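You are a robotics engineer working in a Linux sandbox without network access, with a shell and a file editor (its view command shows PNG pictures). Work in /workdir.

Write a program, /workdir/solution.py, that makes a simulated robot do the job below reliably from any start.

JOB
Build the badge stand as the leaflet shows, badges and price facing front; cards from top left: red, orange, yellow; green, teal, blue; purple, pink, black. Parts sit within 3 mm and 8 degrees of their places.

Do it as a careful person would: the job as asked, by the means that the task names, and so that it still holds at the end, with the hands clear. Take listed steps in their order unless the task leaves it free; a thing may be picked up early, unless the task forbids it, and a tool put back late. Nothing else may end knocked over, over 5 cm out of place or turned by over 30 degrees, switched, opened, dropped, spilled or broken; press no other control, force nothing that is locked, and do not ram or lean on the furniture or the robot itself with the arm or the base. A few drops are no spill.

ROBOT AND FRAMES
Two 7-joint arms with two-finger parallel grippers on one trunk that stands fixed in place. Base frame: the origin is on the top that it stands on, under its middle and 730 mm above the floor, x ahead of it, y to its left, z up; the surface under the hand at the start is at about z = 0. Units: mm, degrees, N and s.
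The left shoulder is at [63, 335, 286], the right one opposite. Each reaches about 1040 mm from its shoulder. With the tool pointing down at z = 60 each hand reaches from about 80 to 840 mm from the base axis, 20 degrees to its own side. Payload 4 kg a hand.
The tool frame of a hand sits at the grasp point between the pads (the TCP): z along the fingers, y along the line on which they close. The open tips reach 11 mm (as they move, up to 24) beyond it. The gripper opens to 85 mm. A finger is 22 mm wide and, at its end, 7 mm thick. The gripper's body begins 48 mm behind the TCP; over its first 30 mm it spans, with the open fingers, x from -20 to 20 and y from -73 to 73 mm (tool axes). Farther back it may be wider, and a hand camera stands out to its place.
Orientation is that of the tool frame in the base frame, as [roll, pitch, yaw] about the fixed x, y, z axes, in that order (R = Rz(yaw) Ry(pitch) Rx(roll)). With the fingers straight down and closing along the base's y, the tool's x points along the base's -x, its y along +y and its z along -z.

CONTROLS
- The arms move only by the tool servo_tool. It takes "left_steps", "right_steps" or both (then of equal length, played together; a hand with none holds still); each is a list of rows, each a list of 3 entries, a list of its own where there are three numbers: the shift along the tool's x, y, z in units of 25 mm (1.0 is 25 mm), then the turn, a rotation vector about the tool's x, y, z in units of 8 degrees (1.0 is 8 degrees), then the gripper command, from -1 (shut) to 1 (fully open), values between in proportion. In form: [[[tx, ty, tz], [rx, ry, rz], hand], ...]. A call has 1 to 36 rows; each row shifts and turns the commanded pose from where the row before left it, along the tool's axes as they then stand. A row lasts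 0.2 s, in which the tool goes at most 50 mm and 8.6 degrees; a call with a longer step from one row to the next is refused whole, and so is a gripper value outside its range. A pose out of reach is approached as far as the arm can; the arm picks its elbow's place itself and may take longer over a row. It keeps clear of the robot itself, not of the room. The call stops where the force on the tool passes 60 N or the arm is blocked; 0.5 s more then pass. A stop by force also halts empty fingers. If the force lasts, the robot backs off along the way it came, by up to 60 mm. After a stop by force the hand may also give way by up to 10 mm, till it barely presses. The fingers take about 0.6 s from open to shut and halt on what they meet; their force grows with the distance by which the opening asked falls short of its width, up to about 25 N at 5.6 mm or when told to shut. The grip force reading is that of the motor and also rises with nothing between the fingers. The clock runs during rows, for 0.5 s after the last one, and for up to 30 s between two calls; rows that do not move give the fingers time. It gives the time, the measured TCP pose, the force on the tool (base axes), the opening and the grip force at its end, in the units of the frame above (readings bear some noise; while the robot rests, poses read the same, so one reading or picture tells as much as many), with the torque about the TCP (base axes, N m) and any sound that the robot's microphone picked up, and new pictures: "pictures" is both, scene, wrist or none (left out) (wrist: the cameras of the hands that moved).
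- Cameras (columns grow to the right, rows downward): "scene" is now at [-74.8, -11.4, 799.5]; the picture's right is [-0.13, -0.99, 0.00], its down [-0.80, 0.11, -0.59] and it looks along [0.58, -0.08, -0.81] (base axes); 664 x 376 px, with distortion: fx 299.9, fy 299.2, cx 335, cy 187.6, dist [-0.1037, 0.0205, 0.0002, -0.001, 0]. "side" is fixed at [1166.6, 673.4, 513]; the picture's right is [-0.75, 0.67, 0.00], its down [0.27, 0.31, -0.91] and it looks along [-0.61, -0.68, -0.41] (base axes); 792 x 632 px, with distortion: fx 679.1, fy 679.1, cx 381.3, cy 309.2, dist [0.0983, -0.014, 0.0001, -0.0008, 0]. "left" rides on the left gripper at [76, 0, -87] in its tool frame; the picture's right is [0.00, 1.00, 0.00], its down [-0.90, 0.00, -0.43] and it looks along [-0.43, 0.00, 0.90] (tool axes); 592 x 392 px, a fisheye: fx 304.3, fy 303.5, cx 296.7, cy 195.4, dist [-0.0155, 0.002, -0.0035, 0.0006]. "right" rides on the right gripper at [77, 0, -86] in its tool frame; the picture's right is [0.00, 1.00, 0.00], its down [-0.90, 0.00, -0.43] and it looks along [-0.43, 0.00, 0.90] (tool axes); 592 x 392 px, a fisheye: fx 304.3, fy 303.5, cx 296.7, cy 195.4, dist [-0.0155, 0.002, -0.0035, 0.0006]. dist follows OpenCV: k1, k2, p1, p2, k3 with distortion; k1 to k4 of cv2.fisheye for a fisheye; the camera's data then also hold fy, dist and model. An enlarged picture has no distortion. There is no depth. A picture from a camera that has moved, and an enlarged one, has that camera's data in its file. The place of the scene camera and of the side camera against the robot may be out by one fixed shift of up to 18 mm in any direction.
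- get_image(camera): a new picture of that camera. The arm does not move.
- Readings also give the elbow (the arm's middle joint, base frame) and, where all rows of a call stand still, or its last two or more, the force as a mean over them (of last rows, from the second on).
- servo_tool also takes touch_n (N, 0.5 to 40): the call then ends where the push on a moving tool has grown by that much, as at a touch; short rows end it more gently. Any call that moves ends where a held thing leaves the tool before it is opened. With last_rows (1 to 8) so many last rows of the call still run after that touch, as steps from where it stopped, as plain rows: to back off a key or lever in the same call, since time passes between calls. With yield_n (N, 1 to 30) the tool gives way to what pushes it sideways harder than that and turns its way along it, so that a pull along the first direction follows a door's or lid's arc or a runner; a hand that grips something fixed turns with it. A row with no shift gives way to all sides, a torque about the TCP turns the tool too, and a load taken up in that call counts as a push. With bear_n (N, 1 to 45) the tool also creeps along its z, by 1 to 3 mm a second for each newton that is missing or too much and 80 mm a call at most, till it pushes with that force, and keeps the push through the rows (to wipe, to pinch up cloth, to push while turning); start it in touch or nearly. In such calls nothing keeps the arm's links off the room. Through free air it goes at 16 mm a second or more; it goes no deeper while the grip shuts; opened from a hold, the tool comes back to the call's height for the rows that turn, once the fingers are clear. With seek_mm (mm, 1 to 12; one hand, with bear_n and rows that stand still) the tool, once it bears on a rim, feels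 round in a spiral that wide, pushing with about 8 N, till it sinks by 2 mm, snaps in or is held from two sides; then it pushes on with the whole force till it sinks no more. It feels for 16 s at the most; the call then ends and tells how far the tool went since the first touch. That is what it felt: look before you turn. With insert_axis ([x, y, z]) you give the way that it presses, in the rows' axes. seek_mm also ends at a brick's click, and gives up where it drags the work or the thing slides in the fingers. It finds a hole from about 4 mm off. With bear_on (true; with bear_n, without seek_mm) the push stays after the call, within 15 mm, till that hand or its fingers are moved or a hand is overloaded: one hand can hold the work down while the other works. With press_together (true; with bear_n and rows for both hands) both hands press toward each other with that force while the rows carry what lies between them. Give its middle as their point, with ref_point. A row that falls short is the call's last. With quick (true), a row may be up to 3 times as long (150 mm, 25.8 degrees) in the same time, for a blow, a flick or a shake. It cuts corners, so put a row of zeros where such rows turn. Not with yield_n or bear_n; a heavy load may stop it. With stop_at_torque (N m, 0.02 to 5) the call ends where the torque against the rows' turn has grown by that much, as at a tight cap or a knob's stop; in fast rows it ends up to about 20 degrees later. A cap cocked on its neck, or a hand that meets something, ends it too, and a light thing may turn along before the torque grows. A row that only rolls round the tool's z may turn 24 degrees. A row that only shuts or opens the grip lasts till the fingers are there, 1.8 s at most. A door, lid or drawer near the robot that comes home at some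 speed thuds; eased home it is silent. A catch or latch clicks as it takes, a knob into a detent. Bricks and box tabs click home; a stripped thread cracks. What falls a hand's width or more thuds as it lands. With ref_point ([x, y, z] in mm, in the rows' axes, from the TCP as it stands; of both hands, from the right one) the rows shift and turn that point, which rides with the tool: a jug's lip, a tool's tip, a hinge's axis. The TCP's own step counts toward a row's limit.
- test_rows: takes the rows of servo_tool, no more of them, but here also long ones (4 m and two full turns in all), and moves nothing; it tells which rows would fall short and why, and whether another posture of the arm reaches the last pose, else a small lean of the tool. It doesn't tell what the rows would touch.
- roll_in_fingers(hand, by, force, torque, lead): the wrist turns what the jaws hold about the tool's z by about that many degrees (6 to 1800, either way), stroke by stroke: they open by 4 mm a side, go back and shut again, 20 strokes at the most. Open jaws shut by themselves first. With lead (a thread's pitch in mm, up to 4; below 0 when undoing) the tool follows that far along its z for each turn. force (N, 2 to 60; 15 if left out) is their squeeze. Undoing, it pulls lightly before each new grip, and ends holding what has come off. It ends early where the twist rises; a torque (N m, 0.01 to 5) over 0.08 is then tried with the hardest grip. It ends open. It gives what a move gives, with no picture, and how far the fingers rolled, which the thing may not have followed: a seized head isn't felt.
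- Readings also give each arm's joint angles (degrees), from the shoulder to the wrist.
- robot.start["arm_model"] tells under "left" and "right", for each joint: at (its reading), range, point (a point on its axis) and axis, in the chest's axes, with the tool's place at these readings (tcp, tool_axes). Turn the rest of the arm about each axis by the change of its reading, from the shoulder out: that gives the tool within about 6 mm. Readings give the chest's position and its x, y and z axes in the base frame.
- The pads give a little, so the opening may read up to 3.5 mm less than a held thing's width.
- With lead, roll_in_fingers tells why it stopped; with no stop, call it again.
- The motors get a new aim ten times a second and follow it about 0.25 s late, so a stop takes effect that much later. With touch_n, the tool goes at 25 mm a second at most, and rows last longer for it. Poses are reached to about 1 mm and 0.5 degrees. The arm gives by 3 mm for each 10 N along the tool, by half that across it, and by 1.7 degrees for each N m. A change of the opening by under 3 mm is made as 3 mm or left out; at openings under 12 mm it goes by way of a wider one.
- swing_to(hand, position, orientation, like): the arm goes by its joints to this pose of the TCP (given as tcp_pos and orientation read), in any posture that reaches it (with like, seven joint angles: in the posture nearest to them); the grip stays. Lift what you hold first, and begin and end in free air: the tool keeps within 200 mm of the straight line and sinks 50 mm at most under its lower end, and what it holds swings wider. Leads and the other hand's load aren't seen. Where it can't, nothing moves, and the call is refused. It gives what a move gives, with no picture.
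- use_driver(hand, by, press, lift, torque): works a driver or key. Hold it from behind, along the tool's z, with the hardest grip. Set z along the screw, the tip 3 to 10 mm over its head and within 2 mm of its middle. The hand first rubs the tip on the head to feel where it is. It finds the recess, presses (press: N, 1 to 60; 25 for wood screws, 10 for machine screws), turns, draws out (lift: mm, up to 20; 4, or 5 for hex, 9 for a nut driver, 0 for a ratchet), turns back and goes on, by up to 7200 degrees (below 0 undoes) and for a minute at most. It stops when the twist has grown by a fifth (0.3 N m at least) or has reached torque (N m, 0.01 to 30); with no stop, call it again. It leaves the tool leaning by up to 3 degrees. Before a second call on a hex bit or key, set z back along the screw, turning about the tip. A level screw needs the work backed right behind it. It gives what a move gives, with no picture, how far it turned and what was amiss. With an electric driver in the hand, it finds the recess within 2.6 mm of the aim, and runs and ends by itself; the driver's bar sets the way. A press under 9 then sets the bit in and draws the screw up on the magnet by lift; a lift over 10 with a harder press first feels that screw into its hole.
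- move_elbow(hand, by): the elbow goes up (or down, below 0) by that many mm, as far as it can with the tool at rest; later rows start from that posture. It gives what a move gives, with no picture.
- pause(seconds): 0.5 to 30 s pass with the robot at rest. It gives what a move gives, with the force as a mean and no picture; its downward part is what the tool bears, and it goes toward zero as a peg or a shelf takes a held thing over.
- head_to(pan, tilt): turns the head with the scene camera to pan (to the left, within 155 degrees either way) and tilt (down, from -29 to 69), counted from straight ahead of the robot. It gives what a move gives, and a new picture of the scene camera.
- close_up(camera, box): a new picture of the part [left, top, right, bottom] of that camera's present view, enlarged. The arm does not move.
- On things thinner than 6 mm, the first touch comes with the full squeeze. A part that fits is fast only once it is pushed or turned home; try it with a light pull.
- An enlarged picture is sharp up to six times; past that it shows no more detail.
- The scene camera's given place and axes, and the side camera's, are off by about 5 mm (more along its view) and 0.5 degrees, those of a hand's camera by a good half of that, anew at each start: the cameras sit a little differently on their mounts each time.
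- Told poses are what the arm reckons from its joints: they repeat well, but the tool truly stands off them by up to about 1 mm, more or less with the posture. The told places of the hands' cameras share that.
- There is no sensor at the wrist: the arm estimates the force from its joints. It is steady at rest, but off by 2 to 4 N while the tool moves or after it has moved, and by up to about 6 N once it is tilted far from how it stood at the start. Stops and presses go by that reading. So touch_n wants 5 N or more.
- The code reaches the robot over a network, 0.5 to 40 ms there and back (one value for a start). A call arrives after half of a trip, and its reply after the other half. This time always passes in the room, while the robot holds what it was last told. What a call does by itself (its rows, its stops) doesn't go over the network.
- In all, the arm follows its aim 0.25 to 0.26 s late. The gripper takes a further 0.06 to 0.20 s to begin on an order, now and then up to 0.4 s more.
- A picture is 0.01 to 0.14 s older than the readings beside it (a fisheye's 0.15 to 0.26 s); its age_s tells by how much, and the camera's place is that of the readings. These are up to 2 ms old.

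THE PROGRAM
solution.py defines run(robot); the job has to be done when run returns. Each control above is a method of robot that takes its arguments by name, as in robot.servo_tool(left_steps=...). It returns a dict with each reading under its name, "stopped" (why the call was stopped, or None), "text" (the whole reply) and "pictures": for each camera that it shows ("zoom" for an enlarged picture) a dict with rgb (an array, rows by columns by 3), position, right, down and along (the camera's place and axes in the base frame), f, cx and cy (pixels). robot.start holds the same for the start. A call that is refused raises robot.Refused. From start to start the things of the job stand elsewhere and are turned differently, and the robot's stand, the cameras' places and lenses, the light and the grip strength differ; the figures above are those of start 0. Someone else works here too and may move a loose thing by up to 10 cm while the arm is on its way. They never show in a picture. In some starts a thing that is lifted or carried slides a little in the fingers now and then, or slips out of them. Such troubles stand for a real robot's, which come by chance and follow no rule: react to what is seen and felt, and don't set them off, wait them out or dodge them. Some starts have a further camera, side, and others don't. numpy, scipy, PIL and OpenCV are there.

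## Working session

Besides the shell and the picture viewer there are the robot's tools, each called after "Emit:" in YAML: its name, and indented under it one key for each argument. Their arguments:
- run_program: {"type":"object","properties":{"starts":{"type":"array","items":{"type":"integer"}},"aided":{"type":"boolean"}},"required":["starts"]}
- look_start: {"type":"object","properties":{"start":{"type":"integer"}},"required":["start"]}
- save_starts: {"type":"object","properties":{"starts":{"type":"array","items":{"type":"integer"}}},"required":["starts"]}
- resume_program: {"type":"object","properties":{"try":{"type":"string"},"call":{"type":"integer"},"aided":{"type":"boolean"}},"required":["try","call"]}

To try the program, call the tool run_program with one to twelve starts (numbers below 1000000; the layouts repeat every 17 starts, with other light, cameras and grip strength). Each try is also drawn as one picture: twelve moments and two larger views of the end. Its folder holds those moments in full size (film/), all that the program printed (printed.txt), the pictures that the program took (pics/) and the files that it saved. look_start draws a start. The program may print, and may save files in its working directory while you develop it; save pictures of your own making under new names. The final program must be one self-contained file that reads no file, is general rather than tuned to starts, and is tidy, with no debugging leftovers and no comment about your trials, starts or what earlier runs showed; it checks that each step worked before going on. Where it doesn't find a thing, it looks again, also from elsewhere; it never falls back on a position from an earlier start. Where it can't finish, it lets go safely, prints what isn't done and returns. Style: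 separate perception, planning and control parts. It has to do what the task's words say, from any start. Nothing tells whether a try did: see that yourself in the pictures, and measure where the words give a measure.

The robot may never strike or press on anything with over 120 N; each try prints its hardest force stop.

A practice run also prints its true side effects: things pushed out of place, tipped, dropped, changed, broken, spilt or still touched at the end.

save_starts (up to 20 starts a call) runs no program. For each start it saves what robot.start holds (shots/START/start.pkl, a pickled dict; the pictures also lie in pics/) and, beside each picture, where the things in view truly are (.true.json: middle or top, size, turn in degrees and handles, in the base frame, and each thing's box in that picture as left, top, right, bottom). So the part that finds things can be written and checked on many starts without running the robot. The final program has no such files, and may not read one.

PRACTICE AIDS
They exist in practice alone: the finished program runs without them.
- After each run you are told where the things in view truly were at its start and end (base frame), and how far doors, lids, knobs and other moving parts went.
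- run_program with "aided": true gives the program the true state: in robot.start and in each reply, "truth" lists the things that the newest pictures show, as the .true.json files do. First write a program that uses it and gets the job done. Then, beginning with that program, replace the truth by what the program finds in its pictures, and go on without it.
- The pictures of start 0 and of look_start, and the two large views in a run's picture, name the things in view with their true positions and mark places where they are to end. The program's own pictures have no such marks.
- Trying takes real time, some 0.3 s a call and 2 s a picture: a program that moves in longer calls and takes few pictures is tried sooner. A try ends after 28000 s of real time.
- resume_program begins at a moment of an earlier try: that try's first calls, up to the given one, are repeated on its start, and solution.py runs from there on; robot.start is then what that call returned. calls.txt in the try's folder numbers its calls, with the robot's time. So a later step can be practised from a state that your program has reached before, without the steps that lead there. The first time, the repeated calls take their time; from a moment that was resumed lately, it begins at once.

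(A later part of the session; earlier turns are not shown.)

```bash
cd /workdir && cat src/g_job.py dev/trace.py
```

```text
class Builder:
    """Builds the stand with both arms: one works while the other watches."""

    def __init__(self, robot):
        readings = dict(robot.start)
        self.arms = [Arm(robot, side, readings) for side in HANDS]
        self.scene = None
        self.steps = []

    @property
    def seats(self):
        return [seat for step in self.steps for seat in step]

    def other(self, arm):
        return self.arms[arm is self.arms[0]]

    def picture(self, arm, points=None):
        return arm.picture([body for each in self.arms for body in each.bodies()], points)

    # ---- getting about ----

    def obstacles(self):
        return self.scene.bodies(*(arm.load for arm in self.arms)) if self.scene else []

    def reach(self, arm, *goals, rest=3):
        """Takes the arm to the first of the goals that it can get to, and returns that goal, or None."""
        for goal in goals:
            moves = passage(arm, self.other(arm), goal, self.obstacles())
            if moves is not None and not any(mover.move(path, rest) for mover, path in moves if path):
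                return goal
        return None

    def travel(self, arm, *goals, rest=3):
        """Like reach, but if no goal can be had, it puts the elbow right and insists."""
        goal = self.reach(arm, *goals, rest=rest)
        if goal is None and self.reach(arm, parked(arm)) is not None:
            arm.swing(parked(arm))
            goal = self.reach(arm, *goals, rest=rest)
        if goal is None:
            raise Trouble(f"the {arm.side} arm finds no way")
        return goal

    # ---- looking round ----

    def sweep(self, stations):
        pictures = []
        for arm in self.arms:
            for x, y, z, heading in stations:
                self.reach(arm, arm.kin.eased(shift(x, arm.sign * y, z) @ tool_down(arm.sign * heading)))
                pictures.append(self.picture(arm))
            self.travel(arm, parked(arm), rest=0)
        return pictures

    def survey(self):
        """Finds the base and all the parts, looking again from elsewhere for what is lacking."""
        for arm in self.arms:
            arm.move([at_height(arm.aim, max(arm.aim[2, 3], 340))], 0)
            arm.swing(parked(arm))
        pictures = []
        for stations in SWEEPS:
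            pictures += self.sweep(stations)
            self.scene = self.scene or self.set_scene(pictures)
            for _ in range(3 if self.scene else 0):
                self.scene.search(pictures)
                complete = not self.scene.lacking()
                self.inspect_sheets()
                if not self.scene.lacking():
                    self.scene.name_cards()
                    return
                if not complete:
                    break
        raise Trouble("not all parts are to be seen")

    def set_scene(self, pictures):
        """Finds the base and calibrates the hand cameras on it."""
        mounts = [arm.mount for arm in self.arms]
        base = find_base(pictures, mounts)
        if base is None:
            return None
        close = []
        for arm in self.arms:
            for heading, dip in ((-90, 70), (180, 85), (90, 80)):
                T = look_pose(base.pose[:3, 3], 290, arm.sign * heading, dip)
                if arm.kin.reaches(T) and self.reach(arm, T) is not None:
                    close.append(self.picture(arm, apply(base.pose, BASE.shape.corners * 1.15)))
            self.travel(arm, parked(arm), rest=0)
        calibrate(base, pictures + close, mounts)
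        self.steps = leaflet_steps(base)
        return Scene(base, pictures)

    def inspect_sheets(self):
        """Looks at the faces of the cards and the slate, and gives up those that can't be made out."""
        for sheet in self.scene.of(CARD, SLATE):
            for swing in (0, 25, -25, 180):
                unread = [part for part in self.scene.of(CARD, SLATE) if part.tint is None]
                if sheet not in unread:
                    break
                toward = sheet.pose[:3, 1] * np.sign(-sheet.pose[0, 1])
                near = [part for part in unread if gap(part.pose, sheet.pose)[0] < (120 if swing == 0 else 1)]
                points = np.vstack([part.corners() for part in near])
                target = (points.min(0) + points.max(0)) / 2
                heading = math.degrees(math.atan2(toward[1], toward[0])) + swing
                arm = self.arms[int(target[1] < 0)]
                poses = viewpoints(arm, target, self.scene.bodies(), [], heading + vec(0, 15, -15, 180),
                                   (52, 62), (280, 220))
                if self.reach(arm, *poses) is not None:
                    picture = self.picture(arm, points)
                    for part in near:
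                        self.scene.inspect(part, picture)
            if sheet in self.scene.parts and sheet.tint is None:
                self.scene.parts.remove(sheet)

    def look_round(self, target, radius):
        """Close-ups of the surroundings of the target from several sides."""
        pictures = []
        for arm, poses in ring_of_views(self.arms, target, self.obstacles(), 7).items():
            for T in poses:
                arm.opening = 85.0
                if self.reach(arm, T) is not None:
                    pictures.append(self.picture(arm, target + radius * np.vstack([np.eye(3)[:2], -np.eye(3)[:2], Z / 2])))
        return pictures

    def find_again(self, part, seat):
        """Looks for a mislaid part where it was last known to be, and then farther off."""
        usual = [part.pose, seat.rest(), *(holder.pose for holder in part.holders)]
        last, radius = vec(*part.middle[:2], min(part.middle[2], 100) / 2), 130 + part.kind.foot[1, 0]
        for offset in (0 * X, 200 * Y, -200 * Y, 170 * X, -200 * X):
            pictures = self.look_round(last + offset, radius)
            if len(pictures) > 2 and self.scene.recover(part, pictures, usual, (last + offset, radius)):
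                return
        raise Trouble(f"the {part.name} is not to be seen")

    # ---- one part ----

    def fill(self, seat):
        """Builds a part into the seat, starting afresh whenever it turns out to be somewhere else."""
        for _ in range(TRIES):
            try:
                self.install(self.fetch(seat), seat)
                return
            except Mislaid as trouble:
                print(f"{trouble}; looking for it")
                self.find_again(trouble.part, seat)
                if seat.take(trouble.part):
                    return
        raise Trouble(f"the {seat.name} could not be built in")

    def fetch(self, seat):
        """Picks up a part for the seat and returns the grip on it."""
        built = [each.part for each in self.seats]
        parts = [part for part in self.scene.parts if seat.suits(part) and part not in built]
        twins = [each for each in self.seats if each is not seat and not each.part and each.suits(parts[0])]
        grip = choose_part(self.arms, parts, seat, twins[0] if twins else None, self.scene)
        if grip is None:
            raise Trouble(f"there is no grip for the {seat.name}")
        grip.part.pose = grip.part.pose @ turn(Z, grip.spin)
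        self.pick(grip)
        return grip

    def post(self, grip, at, companions=()):
        """Puts the other arm where it can watch the gripped part at that pose; returns the places that would do."""
        observer = self.other(grip.arm)
        observer.opening = 85.0
        passing = [grip.at(raised(T, 60)) for T in (at, grip.part.pose)]
        places = lookouts(observer, grip, at, companions, passing, self.scene.bodies(grip.part))
        return [self.travel(observer, *places), *places]

    def sight(self, grip, watched):
        """Measures the part that is about to be picked up; tells whether it is still there."""
        part = grip.part
        points = part.corners()
        pictures = [self.picture(grip.arm, points)]
        trial = part.moved(part.pose)
        free = {trial: (1.5, 1.5, 0.8, 1.5, 0.1, 1) if part.stands else (2, 2, 0.8, 0.4, 0.2, 0.6)}
        if watched:
            pictures.append(self.picture(self.other(grip.arm), points))
            free[pictures[1].stance] = STANCE_DOUBT
        there = Fit(pictures, [trial], free, self.scene.bodies(part)).grade(trial) > BORNE_OUT
        if there:
            part.pose = trial.pose
        return there

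    def pick(self, grip):
        """Takes hold of the part and lifts it clear.  A part that lies loose is watched up to the last moment."""
        arm, part = grip.arm, grip.part
        loose = not part.stands
        if loose:
            self.post(grip, part.pose)
        at = grip.at(part.gripped)
        clear = part.bounds()[1][2] - at[2, 3] + fingertip(grip.width) + 10
        arm.opening = grip.opening
        hover = arm.kin.eased(backed(at, clear + (40 if loose else 20)))
        self.travel(arm, hover)
        try:
            if loose and arm.move([arm.kin.eased(backed(at, clear), 4)], 3, pace=5, touch_n=8):
                raise Mislaid(part, "is in the fingers' way")
            if not self.sight(grip, loose):
                raise Mislaid(part, "is not where it was")
            at = grip.at(part.gripped)
            if arm.move([arm.kin.eased(backed(at, clear), 4)], 0, pace=15) or \
                    arm.move([backed(at, min(clear, LIFT)), at], 1, pace=5, touch_n=8):
                raise Mislaid(part, "is in the fingers' way")
            if not arm.clasp(grip.width, grip.delicate) or not (part.holders or self.sight(grip, True)):
                raise Mislaid(part, "is not rightly between the fingers")
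            arm.take(part, squared(inv(arm.pose) @ part.gripped, inv(grip.tool)))
            if arm.move([raised(arm.aim, LIFT)], 0, pace=5):
                raise Mislaid(part, "does not come up")
        except Mislaid:
            arm.load = None
            arm.grip(grip.opening)
            arm.move([backed(arm.aim, LIFT / 2), hover], pace=10)
            raise

    def install(self, grip, seat):
        """Carries the held part to its seat, sets it in, lets go and checks that it sits."""
        arm, part = grip.arm, grip.part
        places = self.post(grip, seat.goal(LOW_HOVER), seat.carriers())
        self.travel(arm, seat.goal(HIGH_HOVER) @ inv(arm.hold))
        self.travel(self.other(arm), *places)
        for attempt in range(8):
            if not self.line_up(arm, seat):
                places = [place for place in places if gap(place, self.other(arm).pose)[0] > 60] or places
                self.travel(self.other(arm), *places)
            elif self.press_home(arm, seat, attempt):
                break
            else:
                arm.move([raised(arm.pose, LOW_HOVER + 3 - seat.height(part))], 3, pace=4)
        else:
            self.set_down(arm)
            raise Mislaid(part, "did not go in")
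        self.release(arm, grip.opening)
        part.pose = seat.rest()
        if not self.measure(arm, seat, part, [(part.pose, seat.kind.play)]) or not seat.take(part):
            raise Mislaid(part, "does not seem to sit right")

    def measure(self, worker, seat, part, guesses):
        """Measures the part against what carries it, with both hand cameras; tells whether they show it.

        The guesses, each a pose and how unsure it is, are tried until one is plainly right.
        """
        own, second = (self.picture(arm, seat.scope(part)) for arm in (worker, self.other(worker)))
        bodies, stance, best = [part, *seat.carriers()], second.stance.pose, (0.0, [])
        for guess, spread in guesses:
            trials, second.stance.pose = [part.moved(guess), *(body.moved(body.pose) for body in bodies[1:])], stance
            free = dict(zip([second.stance, *trials], [STANCE_DOUBT, spread, *(body.kind.play for body in bodies[1:])]))
            fit = Fit([own, second], trials, free, self.scene.bodies(*bodies), starts=40)
            grade = min(fit.grade(trials[0]), *(fit.support(trial) + 0.25 for trial in trials[1:]))
            best = max(best, (grade, trials), key=lambda result: result[0])
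            if grade > 0.72:
                break
        for body, trial in zip(bodies, best[1] if best[0] > BORNE_OUT else []):
            body.pose = trial.pose
        return best[0] > BORNE_OUT

    def line_up(self, arm, seat):
        """Brings the held part right over its seat, even if it slid in the fingers; tells whether it could be seen."""
        part = arm.load
        for attempt in range(5):
            arm.check_load()
            spread = doubt_in_hand(arm.hold, (0.4 if attempt else 1.0) * np.array(HOLD_DOUBT))
            slid = [(raised(part.pose, -by), doubt_in_hand(arm.hold, SLID_DOUBT)) for by in (4, 10)]
            if not self.measure(arm, seat, part, [(part.pose, spread), *slid]):
                return False
            arm.hold = inv(arm.pose) @ part.pose
            miss = np.abs(apply(inv(seat.goal(LOW_HOVER)) @ part.pose, seat.kind.foot) - seat.kind.foot)
            if attempt and (miss.max(0) < (1.0, 1.0, 1.5)).all():
                break
            arm.creep(seat.goal(LOW_HOVER) @ inv(arm.hold))
        return True

    def press_home(self, arm, seat, attempt):
        """Lowers the part into its seat, on later attempts feeling about for the mouth; tells whether it is home."""
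        part, back, depth = arm.load, inv(arm.hold), seat.kind.depth
        entry = [seat.goal(h) for h in (2.4, 1.2, 0, -1, -2, -3)]
        if attempt:
            entry[2:5] = [seat.goal(0.6 - 0.16 * i) @ turn(Z, 68.75 * i + 40 * attempt) @ shift(y=1.2 * (i % 2))
                          @ turn(Z, -68.75 * i - 40 * attempt) for i in range(21)]
        arm.follow([T @ back for T in entry], 2, touch_n=8 if attempt else 6)
        if seat.height(part) > -1.8:
            return False
        for touch in (6, 10):
            heights = np.arange(-depth - 0.2, seat.height(part) - 0.5, 1.5)[::-1]
            arm.follow([seat.goal(h) @ back for h in heights], 2, touch_n=touch)
            if seat.height(part) + depth < 1.2:
                return True
        return seat.height(part) + depth < 4

    def release(self, arm, opening):
        """Takes the pressure off, opens the fingers and draws them clear."""
        arm.move([raised(arm.pose, 1.0)], 1)
        part, arm.load = arm.load, None
        arm.grip(opening)
        clear = part.bounds()[1][2] - arm.pose[2, 3] + fingertip(opening) + 12
        arm.move([raised(arm.aim, min(clear, LIFT)), arm.kin.eased(raised(arm.aim, clear), 6)], 3, pace=10)

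    def set_down(self, arm):
        """Lowers the held part onto a free patch of the mat, or else onto what is below it, and lets go."""
        self.reach(arm, *resting_places(arm, self.scene))
        arm.move([raised(arm.aim, -arm.load.bounds()[0][2] - 5)], 1, pace=4, touch_n=6)
        self.release(arm, min(arm.width + 12, 85))

    # ---- the whole job ----

    def build(self):
        for seat in self.seats:
            if seat.part is None:
                self.fill(seat)

    def stand_clear(self):
        """Lets go of whatever is still held, and takes both hands away."""
        for arm in sorted(self.arms, key=lambda arm: arm.load is None):
            with contextlib.suppress(Trouble):
                if arm.load is not None:
                    self.set_down(arm)
            self.reach(arm, parked(arm))


TRIES = 6
SWEEPS = (((520, 290, 250, -90), (640, 110, 250, -90), (690, 230, 250, 180), (530, 210, 250, 180)),
          ((420, 330, 270, -45), (650, 380, 230, -135), (420, 100, 330, -90), (720, 60, 200, 135)))


def run(robot):
    builder = Builder(robot)
    try:
        builder.survey()
        builder.build()
    except Trouble as trouble:
        print(trouble)
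    builder.stand_clear()


import time as _time, pickle as _pickle, traceback as _tb
np.set_printoptions(suppress=True,precision=2,linewidth=250)
_log=open('trace.txt','w');_n=[0];_calls=[0];_b=[None]
def _say(*a):
    print(f'[{_calls[0]} t={_b[0].arms[0].readings["t"]:.0f}]' if _b[0] else '',*a,file=_log,flush=True)
def _overlay(pic,fit):
    im=np.clip((pic.rgb[...,::-1]/255.)**.8*255,0,255).astype(np.uint8).copy()
    for p in fit.sets:
        if p.picture is not pic: continue
        for a,c,mt in zip(*pic_ends(p),p.match):
            m=(a+c)/2;a=m+(a-m)*.4;c=m+(c-m)*.4
            cv2.line(im,tuple(int(v) for v in a*16),tuple(int(v) for v in c*16),(255,0,255) if mt>.3 else (255,255,0),1,cv2.LINE_AA,4)
    return np.pad(im,((0,592-im.shape[0]),(0,0),(0,0)))
def pic_ends(p): return p.ends
def _kn(b): return next((k.name for k in (*KIT,BASE) if k.shape is b.shape),b.name)
_F=Fit.__init__
def _finit(self,pictures,bodies,free,others=(),starts=24):
    quiet=type(self) is not Fit or len(pictures)>3
    if not quiet:
        before={b:b.pose.copy() for b in free}
        st=dict(pics=[dict(data=p.data,stance=p.stance.pose.copy(),mount=p.mount.pose.copy(),screens=[(s.shape.boxes,s.pose) for s in p.screens]) for p in pictures],
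                bodies=[(_kn(b),b.pose.copy(),free.get(b)) for b in bodies],stances=[free.get(p.stance) for p in pictures],
                others=[(getattr(b,'kind',b).name,b.pose.copy(),b.shape.boxes) for b in others if b not in bodies])
    _F(self,pictures,bodies,free,others,starts)
    if quiet: return
    _n[0]+=1
    _pickle.dump(st,open(f'f{_n[0]:03d}.pkl','wb'))
    cv2.imwrite(f'f{_n[0]:03d}.jpg',np.hstack([_overlay(p,self) for p in pictures]),[1,88])
    _say(f'  fit{_n[0]}',' | '.join(f'{b.name[:6]} s={self.support(b):.2f}/{self.shown(b)} x={self.support(b,X):.2f} z={self.support(b,Z):.2f}'+(f' d={untwist(inv(before[b])@b.pose)}' if b in before and i==0 else '') for i,b in enumerate(bodies)),
         *[f'st={untwist(inv(before[p.stance])@p.stance.pose)[:3]}' for p in pictures if p.stance in before])
Fit.__init__=_finit
_P=Picture.__init__
def _pinit(self,data,mount=None,screens=()):
    _P(self,data,mount,screens);self.data=data
    if _b[0]: _calls[0]+=1
Picture.__init__=_pinit
_C=Arm.call
def _call(self,action,**k):
    _calls[0]+=1;r=_C(self,action,**k)
    if r: _say('  call',self.side,'stop:',r and r[:60],'pos',self.pose[:3,3],'F',np.array(self.read('ft_force')),'w',self.read('gripper_width'))
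    t=self.readings.get('text','')
    for l in t.splitlines():
        if any(w in l.lower() for w in('sound','heard','thud','click','short','microphone')): _say('  text:',l[:200])
    return r
Arm.call=_call
def _wrap(cls,name,post=None,pre=None):
    f=getattr(cls,name)
    def w(self,*a,**k):
        if pre: pre(self,*a,**k)
        try: r=f(self,*a,**k)
        except Trouble as e:
            _say('TROUBLE in',name,type(e).__name__,e);raise
        if post: post(self,r,*a,**k)
        return r
    setattr(cls,name,w)
_wrap(Builder,'__init__',lambda s,r,*a:_b.__setitem__(0,s))
_wrap(Builder,'survey',lambda s,r:_say('SURVEY',[untwist(a.mount.pose) for a in s.arms],s.scene.base.pose[:3,3],' '.join(f'{p.name}({p.pose[0,3]:.0f},{p.pose[1,3]:.0f},{p.pose[2,3]:.0f},{yaw_of(p.pose):.0f})' for p in s.scene.parts)))
_wrap(Builder,'fill',pre=lambda s,seat:(_snapshot(s,f'seat{s.seats.index(seat):02d}'),_say('SEAT',seat.name)),post=lambda s,r,seat:_say('DONE',seat.name,untwist(inv(seat.rest())@seat.part.pose) if seat.part else None,_true_near(seat.part) if seat.part else ''))
_wrap(Builder,'pick',pre=lambda s,g:_say(' pick',g.arm.side,g.part.pose[:3,3],'tool',g.tool[:3,3],'lean',round(180-tilt_of(g.at(g.part.gripped))),'w',g.width,'open',g.opening),
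      post=lambda s,r,g:_say('  held w',g.arm.read('gripper_width'),'f',g.arm.read('finger_force'),'J',np.array(g.arm.read('joint angles')).round(0)))
_wrap(Builder,'measure',lambda s,r,w,seat,part,*a,**k:_say('   err',r,untwist(inv(seat.goal(0))@part.pose)))
_wrap(Builder,'press_home',lambda s,r,a,seat,n:_say('  pressed',n,r,untwist(inv(seat.goal(0))@a.load.pose) if a.load else None,'F',np.array(a.read('ft_force'))))
_wrap(Builder,'reach',lambda s,r,a,*g,**k:r is None and _say('  NOREACH',a.side,len(g)))
_wrap(Builder,'install');_wrap(Builder,'set_down',pre=lambda s,a:_say(' SETDOWN'))
_wrap(Builder,'find_again',pre=lambda s,p,seat:(_snapshot(s,f'lost{_calls[0]}',(s.scene.parts.index(p),s.seats.index(seat))),_say(' LOOKING for',p.name,p.pose[:3,3],f'lost{_calls[0]}')),post=lambda s,r,p,seat:_say(' FOUND',p.name,p.middle,'x',p.pose[:3,0],'z',p.pose[:3,2],_true_near(p)))
def _pics(pics): return [dict(data=p.data,stance=p.stance.pose.copy(),mount=p.mount.pose.copy(),screens=[(x.shape.boxes,x.pose) for x in p.screens]) for p in pics]
def _state(S): return dict(base=S.base.pose,mat=(S.mat.shape.boxes,S.mat.pose),fixtures=[f.pose for f in S.fixtures],
        parts=[(p.kind.name,p.name,p.pose,[h.pose for h in p.holders],p.tint,p.portrait) for p in S.parts])
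def _scene(st):
    K={k.name:k for k in KIT};S=Scene.__new__(Scene);S.base=Part(BASE,st['base']);S.mistaken=[];S.parts=[]
    sh=Shape();sh.boxes=st['mat'][0];S.mat=Body('mat',sh,st['mat'][1]);S.ground=[S.mat,Body('table',block((-200,-1000,-40),(1200,1000,0)),np.eye(4))]
    S.fixtures=[Part(LEAFLET,T) for T in st['fixtures']]
    for k,n,T,hs,tint,por in st['parts']:
        p=Part(K[k],T);p.name,p.tint,p.portrait=n,tint,por
        for h,H in zip(p.holders,hs): h.pose=H
        S.parts.append(p)
    return S
def _snapshot(s,name,lost=None):
    r=s.arms[0].robot
    _pickle.dump(dict(scene=_state(s.scene),call=_calls[0],lost=lost,seats=[s.scene.parts.index(x.part) if x.part else None for x in s.seats],
        arms=[(a.aim,a.opening,a.mount.pose) for a in s.arms],readings={k:v for k,v in s.arms[0].readings.items() if k not in('pictures','truth')},
        start={k:(v if k!='pictures' else {c:v[c] for c in HANDS}) for k,v in r.start.items() if k!='truth'}),open(name+'.pkl','wb'))
def _restore(robot,st):
    class R:
        start=st['start'];Refused=getattr(robot,'Refused',None)
        def __getattr__(s,n): return getattr(robot,n)
    b=Builder(R());b.arms[0].readings.update(st['readings']);b.scene=_scene(st['scene']);b.steps=leaflet_steps(b.scene.base);_calls[0]=st['call']
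    for x,i in zip(b.seats,st['seats']): x.part=None if i is None else b.scene.parts[i]
    for a,(aim,op,m) in zip(b.arms,st['arms']): a.aim,a.opening,a.mount.pose=aim,op,m
    return b
def _dump_recover(S,p,pics,usual,region):
    _pickle.dump(dict(scene=_state(S),part=S.parts.index(p),pics=_pics(pics),usual=usual,region=region,truth=dict(_truth.get('all',{}))),open(f'rec{_calls[0]}.pkl','wb'))
_wrap(Scene,'recover',lambda s,r,*a:_say('  recover',r),_dump_recover)
_truth={}
def _dump_search(s,pics):
    _pickle.dump(dict(base=s.base.pose,pics=[dict(data=p.data,stance=p.stance.pose.copy(),mount=p.mount.pose.copy(),screens=[(x.shape.boxes,x.pose) for x in p.screens]) for p in pics]),open('search.pkl','wb'))
_wrap(Scene,'search',lambda s,r,pics:_say('SEARCH lacking',s.lacking(),len(pics)),_dump_search)
_wrap(Scene,'inspect',lambda s,r,p,pic:_say('   inspect',p.name,p.pose[:2,3],round(yaw_of(p.pose)),p.tint,'' if p in s.parts else 'MISTAKEN'))
class _Spy:
    def __init__(s,r): s.r=r;s.start=r.start;s.Refused=r.Refused
    def __getattr__(s,n):
        f=getattr(s.r,n)
        def g(**k):
            out=f(**k);_truth['now']=out.get('truth') or _truth.get('now')
            if n in('close_up','get_image'):
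                for t in out.get('truth') or []: _truth.setdefault('all',{})[t['name']]=t
            return out
        return g
def _true_near(p):
    c=p.corners().mean(0);ts=_truth.get('now') or []
    if isinstance(ts,dict): ts=[t for v in ts.values() for t in (v['things'] if isinstance(v,dict) else v)]
    ts=[t for t in ts if 'centre' in t]
    if not ts: return ''
    t=min(ts,key=lambda t:np.linalg.norm(c-t['centre']));return f"TRUE {t['name']} {t['centre']} yaw {t['yaw']} tilt {t['tilt']} z {t.get('foot_top_z')}"
_run=run
def run(robot):
    t=_time.time()
    try: _run(_Spy(robot))
    except Exception: _say(_tb.format_exc());print(_tb.format_exc()[-600:])
    _say('END real',round(_time.time()-t),'cpu',round(_time.process_time()))
```

```bash
cd /workdir && cat src/b_shape.py src/b2_parts.py
```

```text
# ============================================================================
# Shapes: the edges that a camera can measure and the boxes that fill the room.
# ============================================================================


class Shape:
    """Edges cut into short probes, each with its two faces, plus solid boxes."""

    PROBE = 6.0
    WIDE = 50.0

    def __init__(self):
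        self.rows = []
        self.boxes = []
        self.table = None

    def edge(self, a, b, face1, face2, widths=(WIDE, WIDE), dark=(0, 0, 0), trim=0.8):
        """An edge between two faces of the given widths; `dark` points to its darker side."""
        a, b = np.asarray(a, float), np.asarray(b, float)
        length = np.linalg.norm(b - a)
        trim = min(trim / length, 0.25)
        cuts = np.linspace(trim, 1 - trim, max(1, int(length / self.PROBE + 0.37)) + 1)
        for s, t in zip(cuts, cuts[1:]):
            self.rows.append(np.concatenate([a + s * (b - a), a + t * (b - a), face1, face2, dark, widths]))

    def solid(self, low, high):
        low, high = np.asarray(low, float), np.asarray(high, float)
        self.boxes.append(((low + high) / 2, np.abs(high - low) / 2))

    def plate(self, outline, thickness, foot=True):
        """A plate along x and z; the outline (x, z) runs anticlockwise from the foot's left end."""
        corners = [vec(x, 0, z) for x, z in outline]
        sides = list(zip(corners, corners[1:] + corners[:1]))
        normals = [np.cross(unit(b - a), -Y) for a, b in sides]
        lengths = [np.linalg.norm(b - a) for a, b in sides]
        half = Y * thickness / 2
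        for i, (a, b) in enumerate(sides):
            if lengths[i] > 3 and (foot or i > 0):
                for s in (-1, 1):
                    self.edge(a + s * half, b + s * half, normals[i], s * Y, (thickness, self.WIDE))
            if normals[i - 1] @ (b - a) < 0 and (foot or i > 1):
                self.edge(a - half, a + half, normals[i - 1], normals[i], (lengths[i - 1], lengths[i]))

    def frame(self, centre, u, v, face):
        """The four edges of a dark opening, or of a print, with half sides u and v."""
        for side, run in ((u, v), (-u, v), (v, u), (-v, u)):
            yield centre + side - run, centre + side + run, face, -unit(side)

    def slot(self, centre, u, v):
        for a, b, face, inward in self.frame(centre, u, v, Z):
            self.edge(a, b, face, face, dark=inward, trim=0.5)

    def ring(self, centre, radius, face, hole=False, count=12):
        for angle in np.arange(count) * 2 * math.pi / count:
            out = vec(math.cos(angle), math.sin(angle), 0)
            run = np.cross(Z, out) * radius * 0.2
            mid = centre + out * radius * 0.994
            self.edge(mid - run, mid + run, face, face, dark=-out * hole, trim=0)

    def probes(self, eye):
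        """Rows of (start, end, face 1, face 2, dark side, face widths) for an eye in this frame."""
        if self.table is None:
            self.table = np.array(self.rows)
        return self.table

    def landmarks(self):
        """The probes that lie the same from wherever they are seen."""
        return self.probes(None)

    def solids(self):
        return np.array([box[0] for box in self.boxes]), np.array([box[1] for box in self.boxes])

    def corners(self):
        signs = np.array(list(itertools.product((-1, 1), repeat=3)))
        return np.vstack([centre + signs * half for centre, half in self.boxes])


class Rod(Shape):
    """A chamfered round post, whose outline depends on where it is seen from."""

    def __init__(self, radius, length, chamfer):
        super().__init__()
        self.radius, self.length, self.chamfer = radius, length, chamfer
        self.solid((-radius, -radius, 0), (radius, radius, length))

    def probes(self, eye):
        seen = Shape()
        near = unit(vec(eye[0], eye[1], 0))
        side = np.cross(Z, near)
        grazing = self.radius / max(math.hypot(eye[0], eye[1]), self.radius * 1.01)
        for s in (-1, 1):
            out = self.radius * (grazing * near + s * math.sqrt(1 - grazing ** 2) * side)
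            seen.edge(out + Z * 2 * self.chamfer, out + Z * (self.length - 2 * self.chamfer), near, near)
        seen.ring(Z * self.length, self.radius - self.chamfer, Z)
        for angle in np.radians([-50, -25, 0, 25, 50]):
            out = math.cos(angle) * near + math.sin(angle) * side
            steep = eye[2] > math.hypot(eye[0], eye[1])
            mid = out * self.radius + Z * self.chamfer if steep else out * (self.radius - self.chamfer)
            run = np.cross(Z, out) * 0.8
            seen.edge(mid - run, mid + run, out, out, trim=0)
        return seen.probes(eye)

    def landmarks(self):
        top = Shape()
        top.ring(Z * self.length, self.radius - self.chamfer / 2, Z)
        return top.landmarks()


class Body:
    """A thing with a shape and a believed pose."""

    def __init__(self, name, shape, at):
        self.name, self.shape, self.pose = name, shape, at

    def moved(self, to):
        return Body(self.name, self.shape, to)

    def corners(self):
        return apply(self.pose, self.shape.corners)

    def bounds(self):
        corners = self.corners()
        return corners.min(0), corners.max(0)


def separation(a, b):
    """A lower bound of the distance between two bodies; negative where they overlap."""
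    T = inv(a.pose) @ b.pose
    R = T[:3, :3]
    crossed = np.cross(np.eye(3)[:, None], R.T[None]).reshape(9, 3)
    axes = np.vstack([np.eye(3), R.T, unit(crossed[np.linalg.norm(crossed, axis=1) > 0.05])])
    (ca, ha), (cb, hb) = a.shape.solids, b.shape.solids
    apart = np.abs((ca @ axes.T)[:, None] - (apply(T, cb) @ axes.T)[None])
    return (apart - (ha @ np.abs(axes.T))[:, None] - (hb @ np.abs(axes @ R).T)[None]).max(-1).min()


def clearance(movers, obstacles, enough=40.0):
    """The least separation between the two groups, or `enough` if they are at least that far apart."""
    least = enough
    for a in movers:
        low, high = a.bounds()
        for b in obstacles:
            other_low, other_high = b.bounds()
            if max((low - other_high).max(), (other_low - high).max()) < least:
                least = min(least, separation(a, b))
    return least


def block(low, high):
    shape = Shape()
    shape.solid(low, high)
    return shape


# ============================================================================
# The kit.  A part's origin is the middle of its foot, x runs along it, z is up,
# and a printed front faces -y.  The base's origin is the middle of its top and
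# its x points to the stand's front.
# ============================================================================

MAT_TOP = 9.0
BASE_SIZE = (178.0, 250.0, 20.0)
CHEEK_SLOT = (-9.0, 98.0)
SLATE_SLOT = 76.0
CHEEK_STEPS = ((46.0, 35.0), (0.0, 65.0), (-46.0, 95.0))
CHEEK_NOTCH = (23.5, 6.0)
RAIL_SIZE = (256.0, 22.0, 22.0)
RAIL_NOTCH = (7.0, 5.0)
CARD_PITCH = 62.0
CARD_LEAN = 2.0
POST_HOLE = 114.0
POST_LENGTH = 104.0
HEADER_HEIGHT = 42.0
CARD_ROWS = (("red", "orange", "yellow"), ("green", "teal", "blue"), ("purple", "pink", "black"))


def base_shape():
    shape = Shape()
    a, b, depth = BASE_SIZE[0] / 2, BASE_SIZE[1] / 2, BASE_SIZE[2]
    shape.plate([(-a, -depth), (a, -depth), (a, 0), (-a, 0)], 2 * b, foot=False)
    shape.solid((-a, -b, -depth), (a, b, 0))
    for side in (-1, 1):
        shape.slot(vec(CHEEK_SLOT[0], side * CHEEK_SLOT[1], 0), X * 70.6, Y * 3.2)
    shape.slot(vec(SLATE_SLOT, 0, 0), X * 1.7, Y * 35.5)
    return shape


def cheek_shape():
    shape = Shape()
    outline, risers = [(-70, 0), (70, 0)], (70, 23, -23, -70)
    for (x, top), front, back in zip(CHEEK_STEPS, risers, risers[1:]):
        near, far, floor = x + CHEEK_NOTCH[0] / 2, x - CHEEK_NOTCH[0] / 2, top - CHEEK_NOTCH[1]
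        outline += [(front, top), (near, top), (near, floor), (far, floor), (far, top), (back, top)]
        shape.solid((front, -3, 0), (-70, 3, floor))
        shape.solid((front, -3, 0), (near, 3, top))
        shape.solid((far, -3, 0), (back, 3, top))
    shape.plate(outline, 6.0)
    return shape


def bar_shape(height, notches=()):
    shape = Shape()
    a, b = RAIL_SIZE[0] / 2, RAIL_SIZE[1] / 2
    half, depth = RAIL_NOTCH[0] / 2, RAIL_NOTCH[1]
    cuts = [corner for x in notches for corner in ((x - half, 0), (x - half, depth), (x + half, depth), (x + half, 0))]
    shape.plate([(-a, 0), *cuts, (a, 0), (a, height), (-a, height)], 2 * b + 0.15)
    shape.solid((-a, -b, 0), (a, b, height))
    return shape


def rail_shape(drilled):
    top = RAIL_SIZE[2]
    shape = bar_shape(top, (-CHEEK_SLOT[1], CHEEK_SLOT[1]))
    for x in (-CARD_PITCH, 0, CARD_PITCH):
        shape.slot(vec(x, 0, top), X * 28.5, Y * 1.1)
    for x in (-POST_HOLE, POST_HOLE) if drilled else ():
        shape.ring(vec(x, 0, top), 6.1, Z, hole=True)
    return shape


def header_shape():
    shape = bar_shape(HEADER_HEIGHT)
    for side in (-1, 1):
        shape.ring(vec(side * POST_HOLE, 0, 0), 6.1, -Z, hole=True)
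        for a, b, face, inward in shape.frame(vec(0, side * 11.1, 21), X * 120, Z * 17, side * Y):
            shape.edge(a, b, face, face, dark=inward)
    return shape


def sheet_shape(width, thickness, height):
    shape = Shape()
    a, cut = width / 2, 1.5
    shape.plate([(cut - a, 0), (a - cut, 0), (a, cut), (a, height), (-a, height), (-a, cut)], thickness)
    shape.solid((-a, -thickness / 2, 0), (a, thickness / 2, height))
    return shape


def card_shape():
    shape = sheet_shape(56.0, 1.5, 70.0)
    shape.solid((-18, -5.5, 26), (18, 0, 46))
    shape.solid((-12, -5.5, 17), (12, 0, 55))
    return shape


def holder_shape(length, width, height):
    shape = Shape()
    a = length / 2
    shape.plate([(-a, 0), (a, 0), (a, height), (-a, height)], width, foot=False)
    shape.solid((-a, -width / 2, 0), (a, width / 2, height))
    return shape


def leaflet_shape():
    shape = Shape()
    shape.plate([(-210, 0), (210, 0), (210, 297), (-210, 297)], 1.0)
    shape.solid((-210, 0, 0), (210, 3, 297))
    return shape


class Kind:
    """A sort of part: its shape, the holder it waits in, and how it is gripped and seated.

    pinches  grips from above that leave the foot free: (x, lowest z of the pads, closing axis, width)
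    clasps   grips for a part that lies anyhow: (middle, closing axis, width)
    depth    how far it sinks into its place
    turns    the ways round that it fits there
    play     how far it may stray there, along and about its axes
    slump    how far it tips forward there once it is let go
    flips    other ways to lie that have the same outline: (axis, angle)
    """

    def __init__(self, name, shape, pinches=(), clasps=(), depth=11.0, turns=(0,), holder=None,
                 play=(1.0, 1.0, 0.8, 1.5, 0.3, 0.8), slump=0.0, flips=()):
        self.name, self.shape, self.pinches, self.clasps, self.holder = name, shape, pinches, clasps, holder
        self.depth, self.turns, self.play, self.slump = depth, turns, np.array(play), slump
        self.height = shape.corners[:, 2].max()
        self.middle = Z * self.height / 2
        self.flips = [shift(*self.middle) @ turn(axis, angle) @ shift(*-self.middle) for axis, angle in flips]
        self.foot = np.outer((-1, 1), X * (0 if isinstance(shape, Rod) else shape.corners[:, 0].max()))
        self.landmarks = np.vstack([s.landmarks() for s in (shape, holder) if s])


def bar_kind(name, shape, height, low, depth, rolls):
    places = (0, -20, 20, -45, 45, -66, 66, -76, 76)
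    clasps = [((x, 0, height / 2), axis, width) for x in places for axis, width in ((Y, RAIL_SIZE[1]), (Z, height))]
    return Kind(name, shape, [(x, low, Y, RAIL_SIZE[1]) for x in places], clasps, depth, (0, 180),
                play=(1.0, 1.0, 0.8, 0.4, 0.15, 0.3), flips=[(X, roll) for roll in rolls])


HALF_TURNS = ((X, 180), (Y, 180), (Z, 180))
BASE = Kind("base", base_shape(), play=(0.9, 0.9, 0.7, 0.06, 0.06, 0.1))
LEAFLET = Kind("leaflet", leaflet_shape())
CHEEK = Kind("cheek", cheek_shape(), [(-40, 62, Y, 6), (-52, 62, Y, 6)],
             [((17, 0, 32.5), Z, 65), ((30, 0, 17.5), Z, 35), *(((x, 0, 18), Y, 6) for x in (-52, 0, 52))],
             holder=holder_shape(80, 26.6, 14), play=(1.0, 1.0, 0.8, 0.6, 0.1, 0.2))
RAIL = bar_kind("plain rail", rail_shape(False), RAIL_SIZE[2], 4, 11.0, (90, 180, 270))
DRILLED = bar_kind("drilled rail", rail_shape(True), RAIL_SIZE[2], 4, 11.0, (90, 180, 270))
HEADER = bar_kind("header", header_shape(), HEADER_HEIGHT, 16, 16.0, (180,))
CARD = Kind("card", card_shape(), [(0, 58.5, Y, 1.5)],
            [*(((0, 0, z), X, 56) for z in (35, 25, 45)), ((0, -2.6, 36), X, 38),
             *(((x, 0, z), Y, 1.5) for x, z in ((0, 5), (-22, 6), (22, 6), (-22, 64), (22, 64)))],
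            holder=holder_shape(48, 16.3, 10), play=(0.8, 0.6, 0.8, 2.0, 0.3, 0.6), slump=4.0, flips=HALF_TURNS)
POST = Kind("dowel", Rod(6.0, POST_LENGTH, 1.2), [(0, 74, Y, 12)], [((0, 0, z), Y, 12) for z in (45, 25)], 16.0,
            range(0, 360, 45), holder=Rod(14, 18, 0.3), play=(1.0, 1.0, 0.8, 1.0, 1.0, 0.01))
SLATE = Kind("price slate", sheet_shape(70.0, 3.0, 32.0), [(0, 14, X, 70)],
             [*(((x, 0, 16), Z, 32) for x in (0, -12, 12)), ((0, 0, 16), Y, 3)], 9.0,
             holder=holder_shape(48, 15.8, 12), flips=HALF_TURNS)
KIT = {HEADER: 1, RAIL: 2, DRILLED: 1, CHEEK: 2, POST: 2, CARD: 9, SLATE: 1}


class Part(Body):
    """A part of the kit, with the holder that it came in, if it has one."""

    def __init__(self, kind, at):
        super().__init__(kind.name, kind.shape, at)
        self.kind = kind
        self.holders = [Body("holder", kind.holder, levelled(at))] if kind.holder else []
        self.tint = None
        self.portrait = None

    @property
    def middle(self):
        return apply(self.pose, self.kind.middle)

    @property
    def stands(self):
        """Whether it stands on its foot in a slot or a hole, where the fingers will set it straight."""
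        return self.kind.holder is not None and tilt_of(self.pose) < 9

    @property
    def gripped(self):
        """The pose that it takes between the fingers."""
        return levelled(self.pose) if self.stands else self.pose


# ============================================================================
# The robot's hand, in its tool frame.
# ============================================================================

CAMERA_MOUNT = shift(76.5, 0, -86.2) @ turn(Z, 90) @ turn(X, -25.5)
PAD_HALF = 11.0


def fingertip(opening):
    """How far the tips reach beyond the grasp point."""
    return 24.5 - 57.15 * (1 - math.sqrt(1 - ((opening / 2 - 6) / 57.15) ** 2))


@functools.lru_cache(maxsize=None)
def hand_shape(opening):
    shape = Shape()
    inner, tip, knuckle = opening / 2, fingertip(opening), 64 + opening * 10 / 85
    heights = [tip - 37, tip - 42, *np.linspace(tip - 47, -70, 7)]
    outer = [inner + 22, inner + 29, *np.minimum(np.linspace(inner + 37, knuckle + 8, 6), knuckle)]
    within = np.maximum(np.linspace(inner + 1, 4, 8), 4)
    for s in (-1, 1):
        shape.solid((-PAD_HALF, s * inner, tip - 38), (PAD_HALF, s * (inner + 6.6), tip))
        shape.solid((-9, s * inner, tip - 38), (9, s * (inner + 13.5), tip - 6))
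        for i, wide in enumerate((14, 14, 14, 20, 20, 20, 20, 20)):
            shape.solid((-wide, s * within[i], heights[i + 1]), (wide, s * outer[i], heights[i]))
    shape.solid((-20, -42, -100), (20, 42, -48))
    shape.solid((-39, -39, -145), (39, 39, -100))
    shape.solid((-47, -47, -355), (47, 47, -145))
    shape.solid((-57, -20, -123), (-30, 20, -82))
    shape.solid((62, -16, -116), (100, 16, -82))
    shape.solid((40, -47, -178), (88, 47, -138))
    return shape


def link_body(a, b, radius):
    along = unit(b - a)
    side = unit(np.cross(Z + 0.01 * X, along))
    length = np.linalg.norm(b - a)
    frame = pose(np.array([along, side, np.cross(along, side)]).T, a)
    return Body("arm", block((-radius, -radius, -radius), (length, radius, radius)), frame)
```

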